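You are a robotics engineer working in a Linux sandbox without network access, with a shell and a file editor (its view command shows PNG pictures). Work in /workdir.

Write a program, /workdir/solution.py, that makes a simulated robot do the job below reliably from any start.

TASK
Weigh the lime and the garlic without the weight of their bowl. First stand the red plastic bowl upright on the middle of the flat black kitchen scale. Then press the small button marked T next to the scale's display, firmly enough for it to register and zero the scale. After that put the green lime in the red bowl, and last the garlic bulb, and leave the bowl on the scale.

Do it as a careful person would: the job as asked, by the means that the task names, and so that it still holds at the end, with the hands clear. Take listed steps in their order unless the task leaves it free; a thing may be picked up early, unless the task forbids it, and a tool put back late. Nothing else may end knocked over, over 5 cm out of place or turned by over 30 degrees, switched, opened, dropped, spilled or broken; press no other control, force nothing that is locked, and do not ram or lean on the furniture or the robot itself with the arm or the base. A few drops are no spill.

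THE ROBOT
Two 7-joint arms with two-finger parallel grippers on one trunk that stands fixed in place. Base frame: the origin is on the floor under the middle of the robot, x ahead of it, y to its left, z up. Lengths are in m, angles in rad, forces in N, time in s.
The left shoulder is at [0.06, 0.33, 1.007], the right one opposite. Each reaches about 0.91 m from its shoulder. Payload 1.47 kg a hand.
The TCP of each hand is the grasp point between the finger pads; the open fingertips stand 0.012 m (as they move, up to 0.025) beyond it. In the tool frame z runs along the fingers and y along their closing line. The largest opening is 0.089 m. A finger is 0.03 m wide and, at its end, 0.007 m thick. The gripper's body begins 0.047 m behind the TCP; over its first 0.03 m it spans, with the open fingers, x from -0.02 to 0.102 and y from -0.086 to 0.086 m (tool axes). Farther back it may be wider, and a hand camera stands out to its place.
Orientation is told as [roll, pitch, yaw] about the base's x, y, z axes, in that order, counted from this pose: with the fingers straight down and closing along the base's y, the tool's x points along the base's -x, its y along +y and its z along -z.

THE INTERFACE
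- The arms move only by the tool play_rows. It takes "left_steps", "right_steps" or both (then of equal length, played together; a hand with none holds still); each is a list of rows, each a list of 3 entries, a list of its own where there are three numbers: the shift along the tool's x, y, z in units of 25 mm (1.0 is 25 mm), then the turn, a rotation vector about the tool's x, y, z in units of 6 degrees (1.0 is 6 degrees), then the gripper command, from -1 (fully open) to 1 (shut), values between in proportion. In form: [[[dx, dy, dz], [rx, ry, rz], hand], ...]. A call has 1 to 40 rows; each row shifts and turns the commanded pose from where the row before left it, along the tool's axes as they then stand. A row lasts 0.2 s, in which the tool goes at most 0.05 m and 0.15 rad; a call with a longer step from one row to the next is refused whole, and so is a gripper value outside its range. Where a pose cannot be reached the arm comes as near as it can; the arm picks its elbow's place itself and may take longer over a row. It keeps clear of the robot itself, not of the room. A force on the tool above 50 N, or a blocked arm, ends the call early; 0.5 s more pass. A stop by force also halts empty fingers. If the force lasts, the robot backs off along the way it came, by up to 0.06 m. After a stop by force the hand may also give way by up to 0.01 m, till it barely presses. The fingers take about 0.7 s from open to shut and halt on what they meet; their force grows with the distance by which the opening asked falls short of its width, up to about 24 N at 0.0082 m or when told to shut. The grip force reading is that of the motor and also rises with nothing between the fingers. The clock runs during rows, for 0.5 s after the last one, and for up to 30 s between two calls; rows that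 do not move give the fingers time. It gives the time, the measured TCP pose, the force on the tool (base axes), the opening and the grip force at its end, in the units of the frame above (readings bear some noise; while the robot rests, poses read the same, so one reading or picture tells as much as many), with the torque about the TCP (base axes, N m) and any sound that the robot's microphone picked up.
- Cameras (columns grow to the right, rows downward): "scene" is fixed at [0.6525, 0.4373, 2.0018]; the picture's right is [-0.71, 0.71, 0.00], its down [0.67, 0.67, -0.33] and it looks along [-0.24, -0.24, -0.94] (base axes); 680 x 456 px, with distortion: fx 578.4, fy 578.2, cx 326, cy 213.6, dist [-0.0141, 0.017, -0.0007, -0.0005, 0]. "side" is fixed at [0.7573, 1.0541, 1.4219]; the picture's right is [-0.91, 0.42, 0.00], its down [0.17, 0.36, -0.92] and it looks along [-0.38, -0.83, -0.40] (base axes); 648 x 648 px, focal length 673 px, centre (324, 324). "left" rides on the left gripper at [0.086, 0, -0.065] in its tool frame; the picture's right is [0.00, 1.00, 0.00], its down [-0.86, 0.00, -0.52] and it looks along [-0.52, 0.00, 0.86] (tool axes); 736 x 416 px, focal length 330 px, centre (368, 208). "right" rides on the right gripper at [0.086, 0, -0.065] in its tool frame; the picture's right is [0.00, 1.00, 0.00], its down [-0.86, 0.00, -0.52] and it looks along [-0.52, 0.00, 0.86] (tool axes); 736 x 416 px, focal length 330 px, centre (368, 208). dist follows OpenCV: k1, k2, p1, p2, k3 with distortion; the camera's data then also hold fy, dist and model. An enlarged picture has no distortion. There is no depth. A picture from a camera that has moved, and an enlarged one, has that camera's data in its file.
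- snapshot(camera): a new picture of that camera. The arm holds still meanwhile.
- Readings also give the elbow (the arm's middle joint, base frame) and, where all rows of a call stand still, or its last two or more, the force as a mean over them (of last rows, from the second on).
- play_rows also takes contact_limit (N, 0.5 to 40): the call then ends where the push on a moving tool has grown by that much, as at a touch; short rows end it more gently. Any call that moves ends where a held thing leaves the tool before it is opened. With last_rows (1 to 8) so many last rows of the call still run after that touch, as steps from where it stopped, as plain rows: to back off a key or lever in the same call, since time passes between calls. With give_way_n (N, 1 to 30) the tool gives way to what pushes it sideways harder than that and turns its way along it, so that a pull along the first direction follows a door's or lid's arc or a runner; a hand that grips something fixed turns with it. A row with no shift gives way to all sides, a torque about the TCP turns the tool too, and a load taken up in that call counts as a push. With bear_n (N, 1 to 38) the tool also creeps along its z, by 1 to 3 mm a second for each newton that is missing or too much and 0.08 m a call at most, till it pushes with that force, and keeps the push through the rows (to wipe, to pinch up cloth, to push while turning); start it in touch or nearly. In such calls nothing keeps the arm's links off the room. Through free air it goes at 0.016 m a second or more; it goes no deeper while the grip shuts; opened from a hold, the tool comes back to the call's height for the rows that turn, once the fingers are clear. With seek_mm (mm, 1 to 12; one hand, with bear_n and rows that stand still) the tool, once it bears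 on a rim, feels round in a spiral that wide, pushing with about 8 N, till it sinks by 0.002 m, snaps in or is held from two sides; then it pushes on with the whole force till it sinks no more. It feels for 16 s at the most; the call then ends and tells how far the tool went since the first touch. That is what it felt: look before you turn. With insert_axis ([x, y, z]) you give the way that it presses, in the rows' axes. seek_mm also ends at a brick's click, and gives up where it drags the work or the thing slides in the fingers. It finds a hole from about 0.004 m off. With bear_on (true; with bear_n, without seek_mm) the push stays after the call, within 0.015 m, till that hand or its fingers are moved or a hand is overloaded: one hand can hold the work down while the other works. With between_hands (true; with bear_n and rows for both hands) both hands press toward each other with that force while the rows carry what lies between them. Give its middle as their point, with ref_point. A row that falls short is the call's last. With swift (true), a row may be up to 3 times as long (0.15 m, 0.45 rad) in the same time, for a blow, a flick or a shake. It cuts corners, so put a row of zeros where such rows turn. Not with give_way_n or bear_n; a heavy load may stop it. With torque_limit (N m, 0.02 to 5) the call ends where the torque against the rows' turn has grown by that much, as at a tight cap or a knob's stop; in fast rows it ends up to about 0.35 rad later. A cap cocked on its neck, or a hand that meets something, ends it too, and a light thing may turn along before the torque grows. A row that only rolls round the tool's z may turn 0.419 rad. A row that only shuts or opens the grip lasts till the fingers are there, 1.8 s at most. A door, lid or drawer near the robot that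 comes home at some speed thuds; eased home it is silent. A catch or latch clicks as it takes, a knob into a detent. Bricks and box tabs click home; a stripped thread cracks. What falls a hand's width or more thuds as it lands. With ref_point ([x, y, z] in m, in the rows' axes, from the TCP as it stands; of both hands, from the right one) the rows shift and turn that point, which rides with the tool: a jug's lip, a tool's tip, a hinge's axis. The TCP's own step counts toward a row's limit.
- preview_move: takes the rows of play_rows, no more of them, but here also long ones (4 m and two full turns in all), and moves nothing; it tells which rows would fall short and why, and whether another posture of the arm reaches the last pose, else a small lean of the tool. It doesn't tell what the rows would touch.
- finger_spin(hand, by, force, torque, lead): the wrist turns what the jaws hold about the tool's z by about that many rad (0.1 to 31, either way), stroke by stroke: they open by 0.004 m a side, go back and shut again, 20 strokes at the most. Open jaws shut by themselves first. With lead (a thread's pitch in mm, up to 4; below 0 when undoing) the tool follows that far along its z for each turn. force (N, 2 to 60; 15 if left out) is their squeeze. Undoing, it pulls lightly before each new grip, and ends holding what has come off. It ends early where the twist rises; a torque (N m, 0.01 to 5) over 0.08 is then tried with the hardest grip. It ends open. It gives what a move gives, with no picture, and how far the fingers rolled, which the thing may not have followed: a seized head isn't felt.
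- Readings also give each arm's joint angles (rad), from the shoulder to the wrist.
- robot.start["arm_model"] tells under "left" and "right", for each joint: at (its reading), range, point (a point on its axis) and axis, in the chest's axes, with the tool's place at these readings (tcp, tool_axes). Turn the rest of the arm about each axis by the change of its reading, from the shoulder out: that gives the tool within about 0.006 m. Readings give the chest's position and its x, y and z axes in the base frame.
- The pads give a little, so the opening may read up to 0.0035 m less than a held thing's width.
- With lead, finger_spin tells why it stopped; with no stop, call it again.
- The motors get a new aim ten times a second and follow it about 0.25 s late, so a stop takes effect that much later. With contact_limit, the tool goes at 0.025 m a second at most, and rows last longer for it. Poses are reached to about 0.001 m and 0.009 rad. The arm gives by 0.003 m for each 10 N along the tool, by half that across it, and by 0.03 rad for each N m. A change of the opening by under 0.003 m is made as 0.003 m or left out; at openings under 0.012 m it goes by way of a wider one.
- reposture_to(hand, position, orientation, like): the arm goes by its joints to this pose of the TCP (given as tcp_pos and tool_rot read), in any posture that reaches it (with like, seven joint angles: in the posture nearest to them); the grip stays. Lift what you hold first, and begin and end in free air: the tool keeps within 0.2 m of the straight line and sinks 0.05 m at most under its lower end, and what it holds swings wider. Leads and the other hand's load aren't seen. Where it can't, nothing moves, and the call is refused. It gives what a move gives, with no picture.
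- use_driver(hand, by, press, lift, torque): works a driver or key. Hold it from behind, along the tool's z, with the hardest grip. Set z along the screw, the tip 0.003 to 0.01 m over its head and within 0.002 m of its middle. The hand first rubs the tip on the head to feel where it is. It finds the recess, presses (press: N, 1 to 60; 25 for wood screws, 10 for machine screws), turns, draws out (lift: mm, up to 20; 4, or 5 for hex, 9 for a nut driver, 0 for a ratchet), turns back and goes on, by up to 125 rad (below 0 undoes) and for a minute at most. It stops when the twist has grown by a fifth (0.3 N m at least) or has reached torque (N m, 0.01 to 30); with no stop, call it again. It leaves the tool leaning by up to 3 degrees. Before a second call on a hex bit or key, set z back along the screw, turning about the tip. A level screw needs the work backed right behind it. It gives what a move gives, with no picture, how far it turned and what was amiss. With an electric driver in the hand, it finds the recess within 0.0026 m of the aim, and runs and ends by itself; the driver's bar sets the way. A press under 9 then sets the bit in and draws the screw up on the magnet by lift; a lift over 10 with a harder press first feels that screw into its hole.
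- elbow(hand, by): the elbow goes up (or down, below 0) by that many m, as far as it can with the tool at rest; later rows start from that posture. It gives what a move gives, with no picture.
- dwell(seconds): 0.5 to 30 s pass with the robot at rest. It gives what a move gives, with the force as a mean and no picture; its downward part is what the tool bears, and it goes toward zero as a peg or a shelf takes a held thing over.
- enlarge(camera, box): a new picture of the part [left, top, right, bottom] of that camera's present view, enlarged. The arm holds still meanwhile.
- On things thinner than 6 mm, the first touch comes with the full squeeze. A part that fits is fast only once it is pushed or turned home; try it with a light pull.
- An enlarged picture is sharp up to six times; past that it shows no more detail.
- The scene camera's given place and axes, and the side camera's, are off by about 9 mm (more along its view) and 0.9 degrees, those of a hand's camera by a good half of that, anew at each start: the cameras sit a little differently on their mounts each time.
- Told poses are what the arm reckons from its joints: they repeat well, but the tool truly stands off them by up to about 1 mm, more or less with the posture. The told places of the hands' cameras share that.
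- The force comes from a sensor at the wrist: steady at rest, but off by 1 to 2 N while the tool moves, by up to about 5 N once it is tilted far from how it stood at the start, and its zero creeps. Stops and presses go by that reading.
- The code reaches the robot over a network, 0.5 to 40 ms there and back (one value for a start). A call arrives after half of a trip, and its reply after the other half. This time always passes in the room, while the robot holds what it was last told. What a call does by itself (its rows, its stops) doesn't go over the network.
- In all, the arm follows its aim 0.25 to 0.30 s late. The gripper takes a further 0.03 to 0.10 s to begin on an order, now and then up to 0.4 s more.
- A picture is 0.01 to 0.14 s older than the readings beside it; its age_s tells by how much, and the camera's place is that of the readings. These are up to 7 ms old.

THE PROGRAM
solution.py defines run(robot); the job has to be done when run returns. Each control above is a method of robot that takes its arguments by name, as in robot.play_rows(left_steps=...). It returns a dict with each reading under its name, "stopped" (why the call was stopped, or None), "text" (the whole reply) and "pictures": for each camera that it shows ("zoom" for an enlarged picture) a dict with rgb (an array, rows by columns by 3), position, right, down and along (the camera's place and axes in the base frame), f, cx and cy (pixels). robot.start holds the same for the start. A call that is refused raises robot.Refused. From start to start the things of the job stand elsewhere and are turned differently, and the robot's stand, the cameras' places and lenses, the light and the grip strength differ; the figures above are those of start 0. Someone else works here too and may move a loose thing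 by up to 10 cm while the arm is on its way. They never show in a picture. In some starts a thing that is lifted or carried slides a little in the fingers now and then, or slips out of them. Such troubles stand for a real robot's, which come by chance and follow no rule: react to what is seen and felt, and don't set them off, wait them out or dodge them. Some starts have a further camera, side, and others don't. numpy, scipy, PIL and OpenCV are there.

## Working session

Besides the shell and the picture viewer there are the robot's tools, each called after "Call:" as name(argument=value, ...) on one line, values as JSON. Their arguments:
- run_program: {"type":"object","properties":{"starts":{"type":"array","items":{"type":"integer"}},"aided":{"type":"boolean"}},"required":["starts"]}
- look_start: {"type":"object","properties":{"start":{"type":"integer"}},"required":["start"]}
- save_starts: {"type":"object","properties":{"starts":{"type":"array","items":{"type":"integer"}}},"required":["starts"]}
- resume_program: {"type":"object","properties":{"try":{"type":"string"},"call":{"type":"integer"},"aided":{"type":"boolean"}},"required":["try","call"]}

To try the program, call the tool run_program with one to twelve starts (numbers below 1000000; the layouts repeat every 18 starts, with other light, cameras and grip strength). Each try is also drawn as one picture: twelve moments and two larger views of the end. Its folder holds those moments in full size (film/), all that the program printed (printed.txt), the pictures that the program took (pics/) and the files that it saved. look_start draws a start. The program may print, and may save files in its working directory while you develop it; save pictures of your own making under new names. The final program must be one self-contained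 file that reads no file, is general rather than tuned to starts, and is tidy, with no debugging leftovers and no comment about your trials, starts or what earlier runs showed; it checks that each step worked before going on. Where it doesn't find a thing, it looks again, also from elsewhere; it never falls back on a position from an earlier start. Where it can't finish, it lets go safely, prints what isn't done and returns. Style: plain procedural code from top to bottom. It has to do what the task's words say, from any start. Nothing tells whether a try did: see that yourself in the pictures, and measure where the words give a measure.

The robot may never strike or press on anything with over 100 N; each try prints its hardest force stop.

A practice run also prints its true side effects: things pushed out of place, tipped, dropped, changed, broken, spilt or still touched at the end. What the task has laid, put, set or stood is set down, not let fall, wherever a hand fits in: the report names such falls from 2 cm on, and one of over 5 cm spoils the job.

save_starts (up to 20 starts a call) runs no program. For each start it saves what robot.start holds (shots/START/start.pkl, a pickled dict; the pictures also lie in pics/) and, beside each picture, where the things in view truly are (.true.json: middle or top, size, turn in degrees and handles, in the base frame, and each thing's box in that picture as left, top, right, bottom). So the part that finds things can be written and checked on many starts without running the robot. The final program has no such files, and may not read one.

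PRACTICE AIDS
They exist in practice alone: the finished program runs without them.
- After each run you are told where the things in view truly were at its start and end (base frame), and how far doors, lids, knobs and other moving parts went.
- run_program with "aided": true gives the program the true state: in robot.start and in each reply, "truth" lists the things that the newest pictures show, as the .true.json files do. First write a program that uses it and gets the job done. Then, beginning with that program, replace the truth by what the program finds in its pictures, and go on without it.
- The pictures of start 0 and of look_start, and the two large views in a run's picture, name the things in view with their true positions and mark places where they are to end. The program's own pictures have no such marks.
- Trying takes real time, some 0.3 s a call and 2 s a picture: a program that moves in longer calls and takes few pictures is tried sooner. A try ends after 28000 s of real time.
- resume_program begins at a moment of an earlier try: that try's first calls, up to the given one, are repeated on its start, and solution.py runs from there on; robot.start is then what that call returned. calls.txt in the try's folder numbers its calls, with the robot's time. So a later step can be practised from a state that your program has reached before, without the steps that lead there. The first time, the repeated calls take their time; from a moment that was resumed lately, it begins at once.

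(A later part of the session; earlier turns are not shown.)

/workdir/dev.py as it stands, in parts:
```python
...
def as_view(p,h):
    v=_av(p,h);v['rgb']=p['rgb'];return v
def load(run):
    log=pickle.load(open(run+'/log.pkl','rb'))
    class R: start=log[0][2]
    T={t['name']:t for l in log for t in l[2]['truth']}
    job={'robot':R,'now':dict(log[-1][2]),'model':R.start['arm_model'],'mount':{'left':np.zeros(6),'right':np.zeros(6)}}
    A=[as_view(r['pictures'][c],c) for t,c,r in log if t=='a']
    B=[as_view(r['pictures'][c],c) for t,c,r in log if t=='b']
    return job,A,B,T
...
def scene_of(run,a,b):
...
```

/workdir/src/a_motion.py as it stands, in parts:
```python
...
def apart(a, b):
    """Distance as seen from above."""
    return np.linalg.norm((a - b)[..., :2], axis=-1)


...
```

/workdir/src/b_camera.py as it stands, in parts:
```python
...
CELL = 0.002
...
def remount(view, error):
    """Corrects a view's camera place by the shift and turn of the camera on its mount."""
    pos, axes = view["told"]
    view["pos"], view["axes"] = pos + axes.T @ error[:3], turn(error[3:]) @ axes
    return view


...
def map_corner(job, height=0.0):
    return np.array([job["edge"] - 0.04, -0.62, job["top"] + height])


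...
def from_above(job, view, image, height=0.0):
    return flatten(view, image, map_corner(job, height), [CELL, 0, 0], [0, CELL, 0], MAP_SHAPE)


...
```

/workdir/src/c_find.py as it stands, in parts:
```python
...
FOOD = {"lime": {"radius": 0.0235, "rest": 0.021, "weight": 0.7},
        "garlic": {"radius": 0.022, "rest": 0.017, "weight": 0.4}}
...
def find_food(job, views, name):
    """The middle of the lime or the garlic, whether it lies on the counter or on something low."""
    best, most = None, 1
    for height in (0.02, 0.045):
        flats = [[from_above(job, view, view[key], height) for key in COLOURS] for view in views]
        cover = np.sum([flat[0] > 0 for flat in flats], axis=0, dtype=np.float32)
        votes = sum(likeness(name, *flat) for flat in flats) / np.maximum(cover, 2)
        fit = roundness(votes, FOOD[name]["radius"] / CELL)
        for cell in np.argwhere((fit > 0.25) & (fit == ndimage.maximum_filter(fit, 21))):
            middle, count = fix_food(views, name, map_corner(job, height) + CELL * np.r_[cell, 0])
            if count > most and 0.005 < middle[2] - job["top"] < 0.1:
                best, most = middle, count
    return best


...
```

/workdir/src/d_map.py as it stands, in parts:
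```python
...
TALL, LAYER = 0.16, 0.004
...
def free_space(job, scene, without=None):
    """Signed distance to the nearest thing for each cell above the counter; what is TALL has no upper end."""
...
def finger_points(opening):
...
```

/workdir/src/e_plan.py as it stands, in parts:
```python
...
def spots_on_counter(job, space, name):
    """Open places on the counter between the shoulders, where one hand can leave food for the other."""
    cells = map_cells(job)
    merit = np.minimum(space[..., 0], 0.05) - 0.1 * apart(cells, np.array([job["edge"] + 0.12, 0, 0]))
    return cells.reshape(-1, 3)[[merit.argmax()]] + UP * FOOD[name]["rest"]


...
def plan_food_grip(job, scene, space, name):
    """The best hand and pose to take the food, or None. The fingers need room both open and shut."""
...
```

```bash
cd /workdir && cat src/f_steps.py; cat src/z_debug.py; cat test_hinder.py
```

```text
# ---------------------------------------------------------------- looking over the counter

# Poses of the left and right hand: past the counter's edge, y, above the counter, yaw, pitch, roll.
REST = ((-0.07, 0.40, 0.27, -8, 50, 0), (-0.07, -0.37, 0.27, 8, 50, 0))
CLEAR = ((-0.01, 0.30, 0.27, 0, 0, 0), (-0.01, -0.28, 0.27, 0, 0, 0))
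SWEEP = (((0.10, 0.12, 0.28, -5, 35, 0), (0.11, -0.38, 0.21, 0, 32, 22)),
         ((0.11, 0.30, 0.28, 15, 30, 0), (0.11, -0.18, 0.28, 25, 30, 0)),
         ((0.11, 0.52, 0.21, 0, 32, -22), (0.11, 0.00, 0.28, 10, 35, 0)),
         ((-0.02, 0.22, 0.23, -15, 48, 0), (-0.02, -0.16, 0.23, -5, 48, 0)))
WIDER_SWEEP = (((0.10, 0.05, 0.31, -10, 52, 0), (0.10, -0.42, 0.31, -5, 48, 0)),
               ((0.10, 0.24, 0.33, 0, 52, 0), (0.10, -0.26, 0.33, 0, 52, 0)),
               ((0.10, 0.60, 0.31, 10, 48, 0), (0.10, -0.07, 0.31, 10, 52, 0)),
               CLEAR)
ELBOW_UP = [0.0, -1.0, 0.0, 2.5, 0.0, 0.8, 0.0]


def station_pose(job, hand, stations):
    station = stations[HANDS.index(hand)]
    return np.array([job["edge"], 0, job["top"]]) + station[:3], attitude(*station[3:])


def straighten(job, hand, stations):
    """Takes a hand through free air to a station with the elbow up, since rows let the elbow wander outward."""
    pos, rot = station_pose(job, hand, stations)
    orientation = Rotation.from_matrix(rot @ FINGERS_DOWN).as_euler("xyz")
    try:
        note(job, job["robot"].reposture_to(hand=hand, position=pos.tolist(), orientation=orientation.tolist(),
                                            like=ELBOW_UP))
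    except job["robot"].Refused:
        move(job, hand, list(zip(*swing(job, hand, pos, rot, 0.04))))
        note(job, job["robot"].elbow(hand=hand, by=0.1))


def look_from(job, poses):
    """Takes both hands to their poses and a picture with each."""
    play(job, {hand: rows_through(job, hand, list(zip(*swing(job, hand, *pose, 0.04)))[1:], 0.045) + [still_row(job, hand)]
               for hand, pose in zip(HANDS, poses)})
    return [look(job, hand) for hand in HANDS]


def sweep(job, tour):
    """Views from each station of a tour, and last from the hands' rests."""
    views = []
    for stations in tour:
        views += look_from(job, [station_pose(job, hand, stations) for hand in HANDS])
    for hand in HANDS:
        straighten(job, hand, REST)
    return views + [look(job, hand) for hand in HANDS]


def measure_counter(job):
    """Finds the counter from in front of it; tells whether that worked."""
    for ahead, pitch in ((0.34, 50), (0.38, 60)):
        rounds = [look_from(job, [(shoulder(job, hand) + [ahead, side * out, 0.2], attitude(0, pitch, 0))
                                  for hand, side in zip(HANDS, (1, -1))]) for out in (-0.07, 0.03)]
        counter = find_counter(list(zip(*rounds)))
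        if counter:
            job["top"], job["edge"] = counter
            for hand in HANDS:
                straighten(job, hand, REST)
            return True
    return False


def steady_views(job, tours):
    """Views of the counter during which nothing on it was moved."""
    for _ in range(3):
        first = [look(job, hand) for hand in HANDS]
        views = [view for tour in tours for view in sweep(job, tour)]
        job["calibrated"] = job["calibrated"] or calibrate(job, views)
        if not any(changed(job, remount(before, job["mount"][before["hand"]]), after)
                   for before, after in zip(first, views[-2:])):
            break
    return views


def survey(job):
    """Where the things are now (None for food that is not found), or None without the bowl or the scale."""
    job["opening"] = dict.fromkeys(HANDS, 0.0)
    for tours in ([SWEEP], [WIDER_SWEEP, SWEEP]):
        views = steady_views(job, tours)
        scene = {"bowl": find_bowl(job, views), "scale": find_scale(job, views)}
        scene.update({name: find_food(job, views, name) for name in FOOD})
        missing = [name for name in scene if scene[name] is None]
        if job["calibrated"] and not missing:
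            break
    if missing:
        print("Not in sight:", ", ".join(missing))
    # The bowl or food can hide the display by which the scale is found.
    scene["scale"] = job["scale"] = scene["scale"] or job["scale"]
    if scene["bowl"] is None or scene["scale"] is None:
        return None
    foods = {name: scene[name] for name in FOOD if scene[name] is not None}
    for name, middle in foods.items():
        if middle[2] < job["top"] + FOOD[name]["rest"] + 0.006:
            middle[2] = job["top"] + FOOD[name]["rest"]
    return {**scene, "heights": clutter_heights(job, views, foods)}


def unmoved(job, place, shift):
    """Whether a close look bears out the survey. An unclear look is overruled once a new survey upholds the place."""
    upheld = any(apart(place, old) < 0.004 for old in job["doubted"])
    if upheld if shift is None else np.linalg.norm(shift) < (0.016 if upheld else 0.008):
        return True
    job["doubted"].append(place)
    return False


def on_middle(scene, tolerance):
    bowl, pan = scene["bowl"], scene["scale"]["pan"]
    return apart(bowl["foot"], pan) < tolerance and abs(bowl["foot"][2] - pan[2]) < 0.008 and bowl["mouth"][2] > 0.99


def in_bowl(scene, name):
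    foot = scene["bowl"]["foot"]
    return scene[name] is not None and apart(scene[name], foot) < 0.058 and 0.01 < scene[name][2] - foot[2] < 0.075


# ---------------------------------------------------------------- the steps

STEPS = {"bowl": "stand the bowl on the middle of the scale", "tare": "zero the scale",
         "lime": "put the lime in the bowl", "garlic": "put the garlic in the bowl"}


def withdraw(job, hand, space):
    """Takes an empty hand clear of the counter and to its rest."""
    pos, rot = station_pose(job, hand, CLEAR)
    if not move(job, hand, route(job, hand, space, pos, rot)):
        here, axes = tool_pose(job, hand)
        move(job, hand, [(np.r_[here[0] - 0.03, here[1], pos[2]], axes), (np.r_[pos[0], here[1], pos[2]], axes)])
    straighten(job, hand, CLEAR)
    straighten(job, hand, REST)


def back_out(job, hand, distance):
    pos, rot = tool_pose(job, hand)
    move(job, hand, [(pos - distance * rot[:, 2], rot)], step=0.02)


def grasp(job, plan, widths):
    """Goes down from above the planned pose and shuts; if the fingers do not end within widths, backs away."""
    hand, pos, rot = plan["hand"], plan["pos"], plan["rot"]
    if is_at(job, hand, plan["above"], rot, 0.012):
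        move(job, hand, [(pos, rot)], contact_limit=5)
    if is_at(job, hand, pos, rot, 0.005) and widths[0] < set_opening(job, hand, 0.0) < widths[1]:
        return True
    job["failed"].append((hand, pos, rot))
    set_opening(job, hand, plan["opening"])
    if is_at(job, hand, pos, rot, 0.06):
        move(job, hand, [(plan["above"], rot)], step=0.02)
    return False


def bring(job, hand, space, load, pos, rot):
    """Carries what the hand holds to a pose; tells whether it got there."""
    if holds(job, hand):
        move(job, hand, route(job, hand, space, pos, rot, load))
    return holds(job, hand) and is_at(job, hand, pos, rot, 0.02)


def lower(job, hand, pos, rot):
    """Lowers a load till it touches, which is expected at the given pose. An early touch is felt for twice."""
    for _ in range(3):
        before = tool_pose(job, hand)[0][2]
        way = [(pos + 0.012 * UP, rot)] if before > pos[2] + 0.014 else []
        move(job, hand, way + [(pos - 0.012 * UP, rot)], step=0.004, contact_limit=3)
        height = tool_pose(job, hand)[0][2]
        if height < pos[2] + 0.005 or before - height < 0.002 or not holds(job, hand):
            break


def carry_bowl(job, scene):
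    """One try at taking the bowl to the middle of the pan."""
    space, crowded = free_space(job, scene, "bowl"), free_space(job, scene)
    bowl, scale = scene["bowl"], scene["scale"]
    plan = plan_bowl_grip(job, scene, space) if bowl["mouth"][2] > 0.6 else None
    if plan is None:
        return
    hand, pos, rot = plan["hand"], plan["pos"], plan["rot"]
    job["opening"][hand] = plan["opening"]
    move(job, hand, route(job, hand, crowded, plan["above"], rot))
    if unmoved(job, bowl["foot"], bowl_shift(look(job, hand), bowl)) and grasp(job, plan, (0.001, 0.014)):
        load = (bowl_points(bowl) - pos) @ rot
        move(job, hand, [(pos + 0.02 * UP, rot)], step=0.01)
        for _ in range(2):
            _, goal, goal_rot = plan_bowl_place(job, hand, space, scale["pan"], plan["side"])
            arrived = bring(job, hand, space, load, goal + 0.03 * UP - 0.012 * heading(bearing(job, hand, goal)), goal_rot)
            seen = find_scale(job, [look(job, other) for other in HANDS if other != hand])
            if not arrived or seen is None or apart(seen["pan"], scale["pan"]) < 0.012:
                break
            scale = seen
        if arrived:
            lower(job, hand, goal, goal_rot)
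            crowded = free_space(job, {**scene, "bowl": {"foot": scale["pan"], "mouth": UP}})
        elif bring(job, hand, space, load, pos + 0.03 * UP, rot):
            lower(job, hand, pos, rot)
        else:
            put_down(job, hand)
        set_opening(job, hand, 0.016)
        set_opening(job, hand, 0.03)
        back_out(job, hand, 0.06)
    withdraw(job, hand, crowded)


def put_down(job, hand):
    """A hand that is hindered on its way sets what it still holds down on whatever is beneath."""
    if holds(job, hand):
        pos, rot = tool_pose(job, hand)
        move(job, hand, [(np.r_[pos[:2], job["top"]], rot)], step=0.005, contact_limit=3)


def press_tare(job, scene):
    """Presses T, harder each time, till the display reads zero; tells whether it does."""
    space, scale = free_space(job, scene), scene["scale"]
    hand = min(HANDS, key=lambda side: apart(shoulder(job, side), scale["button"]))
    over_button = UP * (0.003 + tip_reach(0.0))
    turns = np.arange(-135, 136, 15.0)
    rots = attitude(bearing(job, hand, scale["button"]) + turns, 0, 0)
    pos = scale["button"] + over_button
    upper = np.vstack([body_points(), [point for point in finger_points(0.0) if point[2] < -0.01]])
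    score = 1000 * np.minimum(room(job, space, pos, rots, upper), 0.02) - strain(job, hand, pos, rots) - np.abs(turns) / 90
    rot = rots[score.argmax()]
    outward = bearing(job, hand, scale["display"])
    reading = (scale["display"] - 0.07 * heading(outward) + 0.12 * UP, attitude(outward, 32, 0))
    job["opening"][hand] = 0.0
    pressed = zero = False
    for force in (10, 20, 30, 38, None):
        move(job, hand, route(job, hand, space, *reading))
        view = look(job, hand)
        seen = find_scale(job, [view])
        if not (unmoved(job, scale["button"], seen and seen["button"] - scale["button"])
                and unmoved(job, scene["bowl"]["foot"], bowl_shift(view, scene["bowl"]))):
            break
        zero = pressed and shows_zero(view, seen or scale)
        pos = (seen or scale)["button"] + over_button
        if zero or force is None or not move(job, hand, route(job, hand, space, pos + 0.06 * UP, rot)):
            break
        move(job, hand, [(pos + 0.008 * UP, rot)], contact_limit=4)
        if is_at(job, hand, pos, rot, 0.012):
            move(job, hand, [(pos - 0.006 * UP, rot)], step=0.002, contact_limit=3)
            play(job, {hand: [still_row(job, hand)] * 6}, bear_n=force)
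            pressed = True
        back_out(job, hand, 0.07)
    withdraw(job, hand, space)
    return zero


def carry_food(job, scene, name):
    """One try at taking the food into the bowl, or to where the other hand can reach it."""
    space, crowded = free_space(job, scene, name), free_space(job, scene)
    middle, bowl = scene[name], scene["bowl"]
    plan = plan_food_grip(job, scene, space, name) if middle is not None else None
    if plan is None:
        return
    hand, pos, rot = plan["hand"], plan["pos"], plan["rot"]
    job["opening"][hand] = plan["opening"]
    move(job, hand, route(job, hand, crowded, plan["above"], rot))
    empty = borne(job, hand)
    if unmoved(job, middle, food_shift(look(job, hand), name, middle)) and grasp(job, plan, (0.028, 0.058)):
        release = job["now"][hand + "_opening"] + 0.012
        held = (middle - pos) @ rot
        load = held + FOOD[name]["radius"] * unit(choices(*[(-1, 0, 1)] * 3).T)
        spots = spots_on_counter(job, space, name) if plan["relay"] else spots_in_bowl(scene, name)
        score, goals, goal_rots, hovers = plan_food_place(job, hand, space, spots, held, release)
        k = np.argmax(score - 0.7 * np.abs(posture(job, hand, goals, goal_rots)[1] - posture(job, hand, pos, rot)[1]))
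        move(job, hand, [(plan["above"], rot)], step=0.015)
        if borne(job, hand) - empty > FOOD[name]["weight"] + 0.75:
            # Something else has been caught along with the food.
            job["failed"].append((hand, pos, rot))
            move(job, hand, [(pos, rot)], step=0.005, contact_limit=5)
        elif (bring(job, hand, space, load, hovers[k], goal_rots[k])
              and (plan["relay"] or unmoved(job, bowl["foot"], bowl_shift(look(job, hand), bowl)))):
            lower(job, hand, goals[k], goal_rots[k])
        elif bring(job, hand, space, load, plan["above"], rot):
            lower(job, hand, pos, rot)
        else:
            put_down(job, hand)
        set_opening(job, hand, max(release, job["now"][hand + "_opening"] + 0.012))
        here, axes = tool_pose(job, hand)
        move(job, hand, [(here + 0.04 * UP - 0.045 * axes[:, 2], axes)], step=0.015)
    withdraw(job, hand, crowded)


def weigh(job):
    """Does the first step that a new look shows undone, till none is left; returns what is left."""
    left, tried, zeroed = list(STEPS), [], False
    scene = survey(job) if measure_counter(job) else None
    while scene is not None:
        tolerance = 0.02 if zeroed or tried.count("bowl") > 3 else 0.012
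        done = {"bowl": on_middle(scene, tolerance), "tare": zeroed, **{name: in_bowl(scene, name) for name in FOOD}}
        left = [step for step in STEPS if not done[step]]
        if not left or tried.count(left[0]) == 8:
            break
        tried.append(left[0])
        if left[0] == "bowl":
            carry_bowl(job, scene)
        elif left[0] == "tare":
            zeroed = press_tare(job, scene)
        else:
            carry_food(job, scene, left[0])
        scene = survey(job)
    return [STEPS[step] for step in left]


def run(robot):
    job = {"robot": robot, "now": dict(robot.start), "opening": dict.fromkeys(HANDS, 0.0),
           "mount": dict.fromkeys(HANDS, np.zeros(6)), "calibrated": False, "scale": None, "failed": [], "doubted": []}
    undone = weigh(job)
    print("Not done: " + "; ".join(undone) if undone else "The lime and the garlic are in the bowl on the zeroed scale.")


import pickle as _pk, time as _tm
_LOG = []; _TXT = []
def _say(*a):
    _TXT.append(' '.join(str(x) for x in a))
def _short(v):
    if isinstance(v, dict): return '{' + ', '.join(f'{k}:{_short(x)}' for k, x in v.items() if k not in ('heights','display','button')) + '}'
    if isinstance(v, np.ndarray) and v.shape == (3, 3):
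        y, p, r = Rotation.from_matrix(v @ FINGERS_DOWN).as_euler("ZYX", degrees=True); return 'ypr(%d,%d,%d)' % (round(y % 360 - 180), round(p), round(-r))
    if isinstance(v, np.ndarray): return str(np.round(v.astype(float), 4).tolist()) if v.size < 8 else 'arr'
    if isinstance(v, (tuple, list)): return '(' + ','.join(map(_short, v)) + ')'
    if isinstance(v, (float, np.floating)): return '%.4g' % v
    return str(v)
def _wrap(name):
    f = globals()[name]
    def g(*a, **k):
        n = len(_LOG); r = f(*a, **k)
        _say(name, *[x for x in a if isinstance(x, str)], f'[pics {n}:{len(_LOG)}]', '->', _short(r)); return r
    globals()[name] = g
for _n in 'survey plan_bowl_grip plan_food_grip bowl_shift food_shift borne shows_zero calibrate carry_bowl carry_food press_tare'.split():
    if _n in globals(): _wrap(_n)
_changed = changed
def changed(*a):
    r = _changed(*a)
    if r: _say('CHANGED')
    return r
_look = look
def look(job, hand):
    r = job["robot"].snapshot(camera=hand); _LOG.append((hand, r['pictures'][hand], r.get('truth'), {k: v for k, v in job['now'].items() if k not in ('pictures', 'truth', 'text')})); _J[0] = job
    return remount(as_view(r["pictures"][hand], hand), job["mount"][hand])
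_J = [None]
_play = play
def play(job, rows, **o):
    r = _play(job, rows, **o); n = job['now']
    if len(rows) == 1 or r:
        h = list(rows)[0]; p, R = tool_pose(job, h)
        _say('  ', n['t'], h[0], len(rows[h]), o or '', _short(p), _short(R), 'j', np.round(n[h + '_joint angles'], 1)[[0, 2, 6]], 'e%.2f' % n[h + '_elbow'][1], 'F', n[h + '_contact_force'], 'w', n[h + '_opening'], ('STOP ' + r.replace('the force on the tool changed by as much as was asked', 'touch').split('; the commanded')[0]) if r else '')
    return r
_straighten = straighten
def straighten(job, h, st):
    n = job['now']; a = (n['t'], np.round(n[h + '_joint angles'], 1)[[0, 2]], n[h + '_elbow'][1]); _straighten(job, h, st)
    if st is CLEAR or n['stopped'] or abs(n[h + '_joint angles'][0]) > 0.5: _say('   straighten', h, *a, '->', n['t'], np.round(n[h + '_joint angles'], 1), n['stopped'])
_run = run
def run(robot):
    try: _run(robot)
    finally:
        open('trace.txt', 'w').write('\n'.join(_TXT) + '\n')
        _pk.dump((_LOG, {k: v for k, v in _J[0].items() if k not in ('robot', 'now')}, {k: v for k, v in robot.start.items() if k != 'pictures'}), open('log.pkl', 'wb'))


_bring = bring; _cut = {}; _sv = survey
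def bring(job, hand, space, load, pos, rot):
    key = round(float(np.ptp(load[:, 0])), 4) if len(load) < 40 else 'bowl'
    _cut[key] = _cut.get(key, 0) + 1
    if _cut[key] == 1:
        rng = np.random.default_rng(int(job['robot'].start['pictures']['scene']['rgb'].sum()) + len(_cut))
        way = route(job, hand, space, pos, rot, load); f = rng.uniform(0.25, 0.9); _say('CUT', key, f)
        move(job, hand, way[:int(len(way) * f) + 1])
    return _cut[key] > 2 and _bring(job, hand, space, load, pos, rot)
def survey(job):
    if job['calibrated'] and not job.get('wide'):
        job['wide'] = sweep(job, WIDER_SWEEP) and True
    return _sv(job)
```

```bash
cd /workdir && ls runs | tail -5; ls runs/009* | head -20; grep -h "^plan_food_grip" runs/00[789]*/*/trace.txt runs/00[789]*/trace.txt 2>/dev/null | sed -E 's/\[pics [0-9:]+\]//; s/, hand.*opening/ op/' | sort -k5 | awk '{print $2,$4,$5}' | tr '\n' ' '; cat brief.py; cat dev.py
```

```text
009_start101
009_start102
009_start103
009_start104
009_start105
runs/009_start100:
calls.txt
film
film.png
log.pkl
pics
printed.txt
solution.py
trace.txt

runs/009_start101:
calls.txt
film
film.png
log.pkl
pics
printed.txt
solution.py
trace.txt

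lime {score:3.27 op:0.067, garlic {score:-16.92 op:0.072, garlic {score:10.03 op:0.072, garlic {score:10.22 op:0.072, garlic {score:10.22 op:0.072, garlic {score:10.37 op:0.072, garlic {score:10.76 op:0.072, garlic {score:10.78 op:0.072, garlic {score:10.84 op:0.072, garlic {score:10.84 op:0.072, garlic {score:11.01 op:0.072, garlic {score:11.35 op:0.072, garlic {score:11.48 op:0.072, garlic {score:11.66 op:0.072, garlic {score:11.75 op:0.072, garlic {score:11.83 op:0.072, garlic {score:12.04 op:0.072, garlic {score:12.49 op:0.072, garlic {score:6.789 op:0.072, garlic {score:6.873 op:0.072, garlic {score:8.466 op:0.072, garlic {score:8.722 op:0.072, garlic {score:8.879 op:0.072, garlic {score:9.219 op:0.072, garlic {score:9.327 op:0.072, lime {score:-0.452 op:0.075, lime {score:-18.91 op:0.075, lime {score:-3.037 op:0.075, lime {score:0.8499 op:0.075, lime {score:11.06 op:0.075, lime {score:11.38 op:0.075, lime {score:11.52 op:0.075, lime {score:11.79 op:0.075, lime {score:11.85 op:0.075, lime {score:12.89 op:0.075, lime {score:12.97 op:0.075, lime {score:4.239 op:0.075, lime {score:4.507 op:0.075, lime {score:4.921 op:0.075, lime {score:5.115 op:0.075, lime {score:5.771 op:0.075, lime {score:5.909 op:0.075, lime {score:6.909 op:0.075, lime {score:7.183 op:0.075, lime {score:8.329 op:0.075, lime {score:8.445 op:0.075, lime {score:8.474 op:0.075, lime {score:8.698 op:0.075, lime {score:8.854 op:0.075, lime {score:9.484 op:0.075, lime {score:9.498 op:0.075, lime {score:9.574 op:0.075, lime {score:9.578 op:0.075, import sys,re
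for run in sys.argv[1:]:
    out=[];b=[]
    for l in open(run+'/trace.txt'):
        if l.startswith('plan_'): out.append('\n    '+l.split('[')[0].split('_')[1 if 'bowl' in l else 2].replace('grip ','').strip()+' '+' '.join(re.findall(r'(?:score|hand):([^,]*)',l)+re.findall(r'ypr(\(.*?\))',l)));b=[]
        elif '_shift' in l:
            v=eval(l.split('->')[1]);out.append('sh:'+('None' if v is None else '%.0f'%(1000*(v[0]**2+v[1]**2)**.5)))
        elif l.startswith('borne'):
            b.append(float(l.split('->')[1]))
            if len(b)==2: out.append('W%.1f'%(b[1]-b[0]))
        elif l.startswith('CHANGED'): out.append('CHANGED')
        elif l.startswith('survey'):
            a,c=map(int,re.search(r'pics (\d+):(\d+)',l).groups())
            if c-a!=12: out.append('survey%d'%(c-a))
        elif l.startswith('shows_zero'): out.append('zero:'+l.split('-> ')[1][0])
        elif ' w ' in l:
            if 'STOP' in l and ('touch' not in l or "limit': 3" not in l): out.append('['+l.split('STOP')[1].strip()[:90]+']')
            w=float(l.split(' w ')[1].split()[0])
            if 0.0005<w<0.012 or 0.037<w<0.0505:
                s='w%.1f'%(w*1000)
                if s not in out[-3:]: out.append(s)
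    print(run.split('/')[-1],' '.join(out).replace('\n    ','| '))
import pickle,glob,time,sys
import numpy as np,cv2
np.set_printoptions(precision=4,suppress=True,linewidth=170)
for f in sorted(glob.glob('src/[a-x]_*.py')): exec(compile(open(f).read(),f,'exec'))
_av=as_view
def as_view(p,h):
    v=_av(p,h);v['rgb']=p['rgb'];return v
def load(run):
    log=pickle.load(open(run+'/log.pkl','rb'))
    class R: start=log[0][2]
    T={t['name']:t for l in log for t in l[2]['truth']}
    job={'robot':R,'now':dict(log[-1][2]),'model':R.start['arm_model'],'mount':{'left':np.zeros(6),'right':np.zeros(6)}}
    A=[as_view(r['pictures'][c],c) for t,c,r in log if t=='a']
    B=[as_view(r['pictures'][c],c) for t,c,r in log if t=='b']
    return job,A,B,T
def loadc(run):
    import os
    job,A,B,T=load(run);f='cache/'+run.split('/')[-1]
    if not os.path.exists(f):
        job['top'],job['edge']=find_counter([(A[0],A[2]),(A[1],A[3])]);calibrate(job,A+B)
        pickle.dump({k:job[k] for k in('top','edge','mount')},open(f,'wb'))
    job.update(pickle.load(open(f,'rb')))
    for v in A+B: remount(v,job['mount'][v['hand']])
    return job,A,B,T
def true_heights(job,T,skip=()):
    o=np.array(T['kitchen scale pan']['top'])-[0.648,-0.18,0.918]
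    X=map_corner(job)[0]+CELL*np.indices(MAP_SHAPE)[0]-o[0];Y=map_corner(job)[1]+CELL*np.indices(MAP_SHAPE)[1]-o[1]
    H=np.zeros(MAP_SHAPE,np.float32)
    def cyl(x,y,r,h): m=np.hypot(X-x,Y-y)<r;H[m]=np.maximum(H[m],h)
    def box(x0,x1,y0,y1,r,h):
        m=np.hypot(np.maximum(np.maximum(x0+r-X,X-x1+r),0),np.maximum(np.maximum(y0+r-Y,Y-y1+r),0))<r;H[m]=np.maximum(H[m],h)
    cyl(.58,.28,.036,.09);cyl(.58,.58,.033,.065);cyl(.77,.13,.084,.128);cyl(.74,.13,.035,.29);cyl(.843,.45,.118,.2);cyl(.718,.45,.018,.07)
    box(.66,.96,.03,.23,.012,.028);box(.52,.74,-.265,-.095,.02,.018);cyl(.69,-.49,.037,.115);box(.8,.88,.30,.34,.005,.16)
    for s in np.linspace(0,1,100):
        cyl(.54+s*.05,-.06+s*.255,.004,.03);cyl(.54-s*.013,-.06+s*.26,.004,.03)
    for n,r,h in(('plastic bowl',.08,.061),('lime',.024,.044),('garlic bulb',.023,.038)):
        if n not in skip: c=T[n]['centre']-o;cyl(c[0],c[1],r,h)
    return H
def draw_map(H,Ht=None):
    im=cv2.applyColorMap((np.clip(H/0.13,0,1)**0.7*255).astype(np.uint8),cv2.COLORMAP_TURBO)
    if Ht is not None: im[cv2.dilate(Ht,np.ones((2,2)))!=Ht]=255
    return im[::-1,::-1]
def scene_of(run,a,b):
    import os
    f='cache/%s_%d'%(run.split('/')[-1],a)
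    L,job,start=pickle.load(open(run+'/log.pkl','rb'))
    class R: pass
    R.start=start;job['robot']=R;job['now']=L[b-1][3];job['failed']=[]
    V=[remount(as_view(p,h),job['mount'][h]) for h,p,T,n in L[a:b]]
    T={t['name']:t for l in L[a:b] for t in l[2] or []}
    if not os.path.exists(f):
        scene={"bowl": find_bowl(job,V), "scale": find_scale(job,V)};scene.update({n:find_food(job,V,n) for n in FOOD})
        for n in FOOD:
            if scene[n][2]<job['top']+FOOD[n]['rest']+.006: scene[n][2]=job['top']+FOOD[n]['rest']
        pickle.dump(scene,open(f,'wb'))
    scene=pickle.load(open(f,'rb'));scene['heights']=clutter_heights(job,V,{n:scene[n] for n in FOOD})
    return job,V,scene,T
def before_plan(run,what):
    import re
    b=int(re.search(what+r' \[pics (\d+)',open(run+'/trace.txt').read()).group(1));return scene_of(run,b-10,b)
```

```bash
cd /workdir && df -h . | tail -1; du -sh runs; grep -l "score:-16.92" runs/00[789]*/trace.txt; grep -l "score:-3.037" runs/00[789]*/trace.txt; grep -l "score:-0.452" runs/00[789]*/trace.txt; python3 brief.py runs/009_start103 runs/009_start104; grep -n "^survey" runs/009_start103/trace.txt runs/009_start104/trace.txt | cut -c1-330
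```

```text
/dev/vda        252G  5.7G   76G   8% /
4.3G	runs
runs/009_start102/trace.txt
runs/008_start16/trace.txt
runs/008_start0/trace.txt
009_start103 | bowl 23.2 left (-85,0,19) sh:2 w5.2 | bowl 23.1 right (-37,-9,17) sh:1 w3.2 w2.8 sh:3 sh:3 zero:T | lime 5.909 right (172,-8,-7) sh:5 w43.6 W0.7 | lime -18.91 right (68,10,7) sh:2 w47.2 W0.9 sh:3 | garlic 11.66 right (142,0,0) sh:3 w45.6 W0.6
009_start104 | bowl 23.9 left (102,2,-19) sh:5 w6.0 | bowl 24.1 right (-43,-6,15) sh:2 w4.1 sh:2 sh:2 zero:T | lime 6.909 right (-7,10,0) sh:1 w43.7 W0.5 w43.2 | bowl 23.9 right (103,-38,-25) sh:4 w5.5 | garlic 10.84 right (112,0,0) sh:3 w45.6 W0.5 | bowl 24.1 right (-76,38,16) sh:0 w5.5 survey34 survey34 survey34 survey34 survey34 survey34 survey34 survey34
runs/009_start103/trace.txt:2:survey [pics 4:16] -> {bowl:{foot:[0.6002, 0.3789, 0.9], mouth:[0.0034, -0.0042, 1.0]}, scale:{ahead:[1.0, 0.0058, 0.0], pan:[0.6473, -0.2311, 0.9188]}, lime:[0.614, 0.1233, 0.9218], garlic:[0.6147, -0.0331, 0.9178]}
runs/009_start103/trace.txt:18:survey [pics 28:40] -> {bowl:{foot:[0.6283, -0.0894, 0.9075], mouth:[0.1474, -0.0687, 0.9867]}, scale:{ahead:[1.0, 0.0058, 0.0], pan:[0.6477, -0.2311, 0.9188]}, lime:[0.6141, 0.1235, 0.9218], garlic:[0.6109, -0.0159, 0.9178]}
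runs/009_start103/trace.txt:35:survey [pics 42:54] -> {bowl:{foot:[0.6495, -0.2351, 0.9184], mouth:[-0.0088, 0.0305, 0.9995]}, scale:{ahead:[1.0, 0.0, 0.0], pan:[0.6473, -0.2317, 0.9188]}, lime:[0.6147, 0.1234, 0.9218], garlic:[0.6111, -0.0196, 0.9178]}
runs/009_start103/trace.txt:49:survey [pics 56:68] -> {bowl:{foot:[0.6494, -0.235, 0.9187], mouth:[-0.0096, 0.0292, 0.9995]}, scale:{ahead:[1.0, 0.0, 0.0], pan:[0.647, -0.2317, 0.9188]}, lime:[0.6148, 0.1233, 0.9218], garlic:[0.6114, -0.0195, 0.9178]}
runs/009_start103/trace.txt:66:survey [pics 69:81] -> {bowl:{foot:[0.6498, -0.2349, 0.9185], mouth:[-0.0153, 0.0281, 0.9995]}, scale:{ahead:[1.0, 0.0058, 0.0], pan:[0.6473, -0.2311, 0.9188]}, lime:[0.6093, 0.0327, 0.9218], garlic:[0.6113, -0.0241, 0.9178]}
runs/009_start103/trace.txt:83:survey [pics 83:95] -> {bowl:{foot:[0.65, -0.2351, 0.9184], mouth:[-0.0149, 0.0267, 0.9995]}, scale:{ahead:[1.0, 0.0058, 0.0], pan:[0.6473, -0.2311, 0.9188]}, lime:[0.6572, -0.2211, 0.951], garlic:[0.6109, -0.022, 0.9178]}
runs/009_start103/trace.txt:100:survey [pics 96:108] -> {bowl:{foot:[0.6412, -0.2284, 0.9187], mouth:[0.003, 0.0162, 0.9999]}, scale:{ahead:[0.9998, 0.0175, 0.0], pan:[0.6476, -0.2297, 0.9188]}, lime:[0.6587, -0.2264, 0.9512], garlic:[0.6297, -0.1973, 0.9487]}
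runs/009_start104/trace.txt:2:survey [pics 4:16] -> {bowl:{foot:[0.551, 0.4308, 0.9011], mouth:[0.0054, -0.031, 0.9995]}, scale:{ahead:[1.0, 0.0044, 0.0], pan:[0.598, -0.1795, 0.9193]}, lime:[0.5529, 0.0569, 0.9223], garlic:[0.6073, -0.0489, 0.9183]}
runs/009_start104/trace.txt:18:survey [pics 28:40] -> {bowl:{foot:[0.5278, 0.1764, 0.9323], mouth:[0.123, -0.0286, 0.992]}, scale:{ahead:[1.0, 0.0044, 0.0], pan:[0.598, -0.179, 0.9193]}, lime:[0.5529, 0.0558, 0.9223], garlic:[0.6073, -0.0488, 0.9183]}
runs/009_start104/trace.txt:33:survey [pics 42:54] -> {bowl:{foot:[0.5972, -0.1793, 0.919], mouth:[-0.016, 0.0142, 0.9998]}, scale:{ahead:[1.0, 0.0, 0.0], pan:[0.5978, -0.1798, 0.9193]}, lime:[0.5529, 0.0569, 0.9223], garlic:[0.6072, -0.0489, 0.9183]}
runs/009_start104/trace.txt:47:survey [pics 56:68] -> {bowl:{foot:[0.5972, -0.1794, 0.919], mouth:[-0.0166, 0.0153, 0.9997]}, scale:{ahead:[1.0, 0.0, 0.0], pan:[0.5978, -0.1798, 0.9193]}, lime:[0.5529, 0.0569, 0.9223], garlic:[0.6073, -0.049, 0.9183]}
runs/009_start104/trace.txt:64:survey [pics 69:81] -> {bowl:{foot:[0.5964, -0.1913, 0.9433], mouth:[-0.23, 0.575, 0.7852]}, scale:{ahead:[1.0, 0.0087, 0.0], pan:[0.5983, -0.1786, 0.9193]}, lime:[0.5694, -0.1347, 0.9479], garlic:[0.6074, -0.0484, 0.9183]}
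runs/009_start104/trace.txt:79:survey [pics 83:95] -> {bowl:{foot:[0.5976, -0.1796, 0.9188], mouth:[-0.0205, 0.0091, 0.9997]}, scale:{ahead:[1.0, 0.0058, 0.0], pan:[0.5981, -0.1791, 0.9193]}, lime:[0.5875, -0.1455, 0.9533], garlic:[0.6072, -0.0489, 0.9183]}
runs/009_start104/trace.txt:96:survey [pics 96:108] -> {bowl:{foot:[0.6169, -0.2026, 0.9419], mouth:[-0.0965, 0.6138, 0.7835]}, scale:{ahead:[1.0, 0.0044, 0.0], pan:[0.598, -0.1793, 0.9193]}, lime:[0.5977, -0.1545, 0.95], garlic:[0.6013, -0.1132, 0.9563]}
runs/009_start104/trace.txt:111:survey [pics 110:144] -> {bowl:{foot:[0.5968, -0.1828, 0.9183], mouth:[-0.0357, -0.0119, 0.9993]}, scale:{ahead:[1.0, 0.0035, 0.0], pan:[0.598, -0.1788, 0.9193]}, lime:[0.5865, -0.149, 0.9552], garlic:None}
runs/009_start104/trace.txt:113:survey [pics 144:178] -> {bowl:{foot:[0.5967, -0.1827, 0.9183], mouth:[-0.0361, -0.0113, 0.9993]}, scale:{ahead:[1.0, 0.0035, 0.0], pan:[0.598, -0.179, 0.9193]}, lime:[0.5863, -0.1491, 0.9554], garlic:None}
runs/009_start104/trace.txt:115:survey [pics 178:212] -> {bowl:{foot:[0.5968, -0.1827, 0.9184], mouth:[-0.0363, -0.0075, 0.9993]}, scale:{ahead:[1.0, 0.0035, 0.0], pan:[0.5982, -0.1788, 0.9193]}, lime:[0.5862, -0.1491, 0.9555], garlic:None}
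runs/009_start104/trace.txt:117:survey [pics 212:246] -> {bowl:{foot:[0.5967, -0.1828, 0.9182], mouth:[-0.0348, -0.0099, 0.9993]}, scale:{ahead:[1.0, 0.0029, 0.0], pan:[0.5981, -0.1794, 0.9193]}, lime:[0.5863, -0.149, 0.9553], garlic:None}
runs/009_start104/trace.txt:119:survey [pics 246:280] -> {bowl:{foot:[0.5968, -0.1831, 0.9179], mouth:[-0.039, -0.0088, 0.9992]}, scale:{ahead:[1.0, 0.0035, 0.0], pan:[0.5978, -0.1792, 0.9193]}, lime:[0.586, -0.1492, 0.9556], garlic:None}
runs/009_start104/trace.txt:121:survey [pics 280:314] -> {bowl:{foot:[0.5967, -0.1828, 0.9183], mouth:[-0.0366, -0.0083, 0.9993]}, scale:{ahead:[1.0, 0.0035, 0.0], pan:[0.5982, -0.179, 0.9193]}, lime:[0.5863, -0.1491, 0.9554], garlic:None}
runs/009_start104/trace.txt:123:survey [pics 314:348] -> {bowl:{foot:[0.5968, -0.1829, 0.9181], mouth:[-0.0378, -0.008, 0.9993]}, scale:{ahead:[1.0, 0.0035, 0.0], pan:[0.598, -0.1792, 0.9193]}, lime:[0.5863, -0.1489, 0.9552], garlic:None}
runs/009_start104/trace.txt:125:survey [pics 348:382] -> {bowl:{foot:[0.5966, -0.1828, 0.9183], mouth:[-0.0332, -0.0096, 0.9994]}, scale:{ahead:[1.0, 0.0035, 0.0], pan:[0.5982, -0.179, 0.9193]}, lime:[0.5862, -0.1491, 0.9551], garlic:None}
```

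```bash
cd /workdir && cp -r src src_bak_009 && python3 - <<'E'
import re
def sub(f,a,b):
    s=open(f).read(); assert s.count(a)==1,(f,a,s.count(a)); open(f,'w').write(s.replace(a,b))
sub('src/c_find.py','for height in (0.02, 0.045):','for height in (0.02, 0.045, 0.075):')
sub('src/f_steps.py','0.01 < scene[name][2] - foot[2] < 0.075','0.01 < scene[name][2] - foot[2] < 0.058')
s=open('src/f_steps.py').read()
i=s.index('def put_down');j=s.index('def press_tare');pd=s[i:j];s=s[:i]+s[j:]
k=s.index('def carry_bowl');s=s[:k]+pd+s[k:]
open('src/f_steps.py','w').write(s)
E
cat > t10.py <<'E'
from dev import *
import dev,os
for run,a,b in (('runs/009_start103',71,81),):
    job,V,scene,T=scene_of(run,a,b)
    for n in FOOD:
        t=time.time();p=plan_food_grip(job,scene,free_space(job,scene,n),n);print(run,n,scene[n],p and (p['score'],p['hand']),time.time()-t)
    print(spots_on_counter(job,free_space(job,scene,'garlic'),'garlic'))
L,job,start=pickle.load(open('runs/009_start104/log.pkl','rb'))
V=[remount(as_view(p,h),job['mount'][h]) for h,p,T,n in L[112:122]]
print(find_food(job,V,'garlic'),find_food(job,V,'lime'))
E
python3 t10.py; python3 brief.py runs/009_start102; grep -n "^survey" runs/009_start102/trace.txt | cut -c1-300
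```

```text
runs/009_start103 lime [0.6093 0.0327 0.9218] (np.float64(-18.91083521236871), 'right') 0.7765531539916992
runs/009_start103 garlic [ 0.6113 -0.0241  0.9178] (np.float64(-11.711042449528485), 'right') 0.7602090835571289
[[ 0.6227 -0.052   0.9178]]
[ 0.5997 -0.1229  0.9826] [ 0.5864 -0.149   0.9547]
009_start102 | bowl 21.42 left (95,0,-18) sh:5 w5.3 | bowl 22.57 right (80,14,-27) sh:1 w6.0 sh:2 sh:3 zero:T | lime 11.52 right (75,10,-7) sh:1 w43.2 W0.9 | lime 11.79 right (68,10,0) sh:1 w45.2 W0.7 sh:2 | garlic 8.879 right (172,-16,0) sh:0 w44.7 W0.3 w37.5 | garlic -16.92 right (-7,10,0) sh:5 w46.0 W0.5 sh:2
2:survey [pics 4:16] -> {bowl:{foot:[0.6503, 0.3795, 0.9013], mouth:[0.0097, -0.0047, 0.9999]}, scale:{ahead:[0.9999, 0.0116, 0.0], pan:[0.6987, -0.2288, 0.9184]}, lime:[0.7034, -0.0706, 0.9214], garlic:[0.6663, 0.0102, 0.9174]}
18:survey [pics 28:40] -> {bowl:{foot:[0.6803, -0.1172, 0.9288], mouth:[-0.1817, -0.2157, 0.9594]}, scale:{ahead:[0.9998, 0.0175, 0.0], pan:[0.6988, -0.2282, 0.9184]}, lime:[0.7024, -0.0649, 0.9214], garlic:[0.6662, 0.0097, 0.9174]}
33:survey [pics 42:54] -> {bowl:{foot:[0.6972, -0.2293, 0.9184], mouth:[-0.0161, 0.0301, 0.9994]}, scale:{ahead:[1.0, 0.0, 0.0], pan:[0.6987, -0.2303, 0.9184]}, lime:[0.7015, -0.0739, 0.9214], garlic:[0.6667, 0.0097, 0.9174]}
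47:survey [pics 56:68] -> {bowl:{foot:[0.6973, -0.2291, 0.9182], mouth:[-0.0166, 0.0251, 0.9995]}, scale:{ahead:[1.0, 0.0, 0.0], pan:[0.6987, -0.2303, 0.9184]}, lime:[0.7016, -0.0735, 0.9214], garlic:[0.6667, 0.0096, 0.9174]}
64:survey [pics 69:81] -> {bowl:{foot:[0.6933, -0.2394, 0.9183], mouth:[-0.0152, 0.0286, 0.9995]}, scale:{ahead:[1.0, 0.0087, 0.0], pan:[0.6988, -0.2296, 0.9184]}, lime:[0.6982, -0.0956, 0.9214], garlic:[0.6668, 0.0096, 0.9174]}
81:survey [pics 83:95] -> {bowl:{foot:[0.6921, -0.2376, 0.9182], mouth:[-0.0051, 0.0281, 0.9996]}, scale:{ahead:[1.0, 0.0087, 0.0], pan:[0.6988, -0.2296, 0.9184]}, lime:[0.6657, -0.2355, 0.9479], garlic:[0.6668, 0.0095, 0.9174]}
98:survey [pics 96:108] -> {bowl:{foot:[0.6921, -0.2376, 0.9182], mouth:[-0.0025, 0.0319, 0.9995]}, scale:{ahead:[1.0, 0.0087, 0.0], pan:[0.6983, -0.2291, 0.9184]}, lime:[0.6654, -0.2352, 0.9483], garlic:[0.6364, -0.0848, 0.9174]}
115:survey [pics 110:122] -> {bowl:{foot:[0.6921, -0.2379, 0.9183], mouth:[-0.0028, 0.0336, 0.9994]}, scale:{ahead:[0.9998, 0.0175, 0.0], pan:[0.6988, -0.2282, 0.9184]}, lime:[0.6663, -0.2354, 0.9483], garlic:[0.7102, -0.2271, 0.945]}
```

```bash
cd /workdir && cat t9.py; cat > t11.py <<'E'
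from dev import *
rows=[]
for arg in sys.argv[1:]:
    run,b,n=arg.split(':');b=int(b)
    job,V,scene,T=scene_of(run,b-10,b)
    space=free_space(job,scene,n);p=plan_food_grip(job,scene,space,n);print(arg,p['score'],p['opening'])
    H=(space<0).sum(-1)*LAYER
    c=((scene[n]-map_corner(job))/CELL).astype(int)[:2]
    def crop(im): return cv2.resize(np.pad(im,((60,60),(60,60),(0,0)))[c[0]:c[0]+120,c[1]:c[1]+120],None,fx=4,fy=4,interpolation=cv2.INTER_NEAREST)
    im=crop(cv2.applyColorMap((np.clip(H/0.13,0,1)**0.7*255).astype(np.uint8),cv2.COLORMAP_TURBO))
    v=min(V,key=lambda v:apart(v['pos'],scene[n]));ph=crop(from_above(job,v,v['rgb'],0.01)[...,::-1])
    for q in p['pos']+finger_points(p['opening'])@p['rot'].T:
        if q[2]<job['top']+.035:
            u=(((q-map_corner(job))/CELL)[:2]-c+60.5)*4
            for i in(im,ph): cv2.circle(i,(int(u[1]),int(u[0])),2,(255,255,255),-1)
    rows.append(np.hstack([im[::-1,::-1],ph[::-1,::-1]]))
cv2.imwrite('m.png',np.vstack(rows))
E
python3 t11.py runs/009_start103:81:lime runs/009_start102:108:garlic
```

```text
from dev import *
exec(open('src/z_debug.py').read().split('def _wrap')[0])
ims=[]
for run in sys.argv[2:]:
    n=sys.argv[1];job,V,scene,T=before_plan(run,'plan_food_grip '+n)
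    sp=free_space(job,scene,n);p=plan_food_grip(job,scene,sp,n);print(run[-7:],_short({k:v for k,v in p.items() if k not in('above','pos')}))
    ts=free_space(job,{**scene,"heights":np.minimum(true_heights(job,T,["plastic bowl","lime","garlic bulb"]),TALL)},n);print("      true",*[room(job,ts,p["pos"],p["rot"],x).round(3) for x in (finger_points(p["opening"]),finger_points(.046),body_points())])
    c=((scene[n]-map_corner(job))[:2]/CELL).round().astype(int);W=40;Z=4
    H=scene['heights'][c[0]-W:c[0]+W+1,c[1]-W:c[1]+W+1];S=sp[c[0]-W:c[0]+W+1,c[1]-W:c[1]+W+1,2]
    im=cv2.applyColorMap((np.clip(H/0.13,0,1)**0.7*255).astype(np.uint8),cv2.COLORMAP_TURBO);im[S>0]//=2;im[(S<0)&(H<0.007)]=(255,0,255)
    im=cv2.resize(im,None,fx=Z,fy=Z,interpolation=cv2.INTER_NEAREST)
    for q in p['pos']+finger_points(p['opening'])@p['rot'].T:
        if q[2]<job['top']+0.035: u=((q-map_corner(job))[:2]/CELL-c+W+.5)*Z;cv2.circle(im,(int(u[1]),int(u[0])),3,(255,255,255),-1)
    im=im[::-1,::-1].copy();cv2.putText(im,run[-7:],(5,20),0,.6,(255,255,255),1);ims.append(im)
while len(ims)%4: ims.append(ims[0]*0)
cv2.imwrite('m.png',np.vstack([np.hstack(ims[i:i+4]) for i in range(0,len(ims),4)]))
runs/009_start103:81:lime -18.91083521236871 0.075
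runs/009_start102:108:garlic -16.92316370010376 0.072
```

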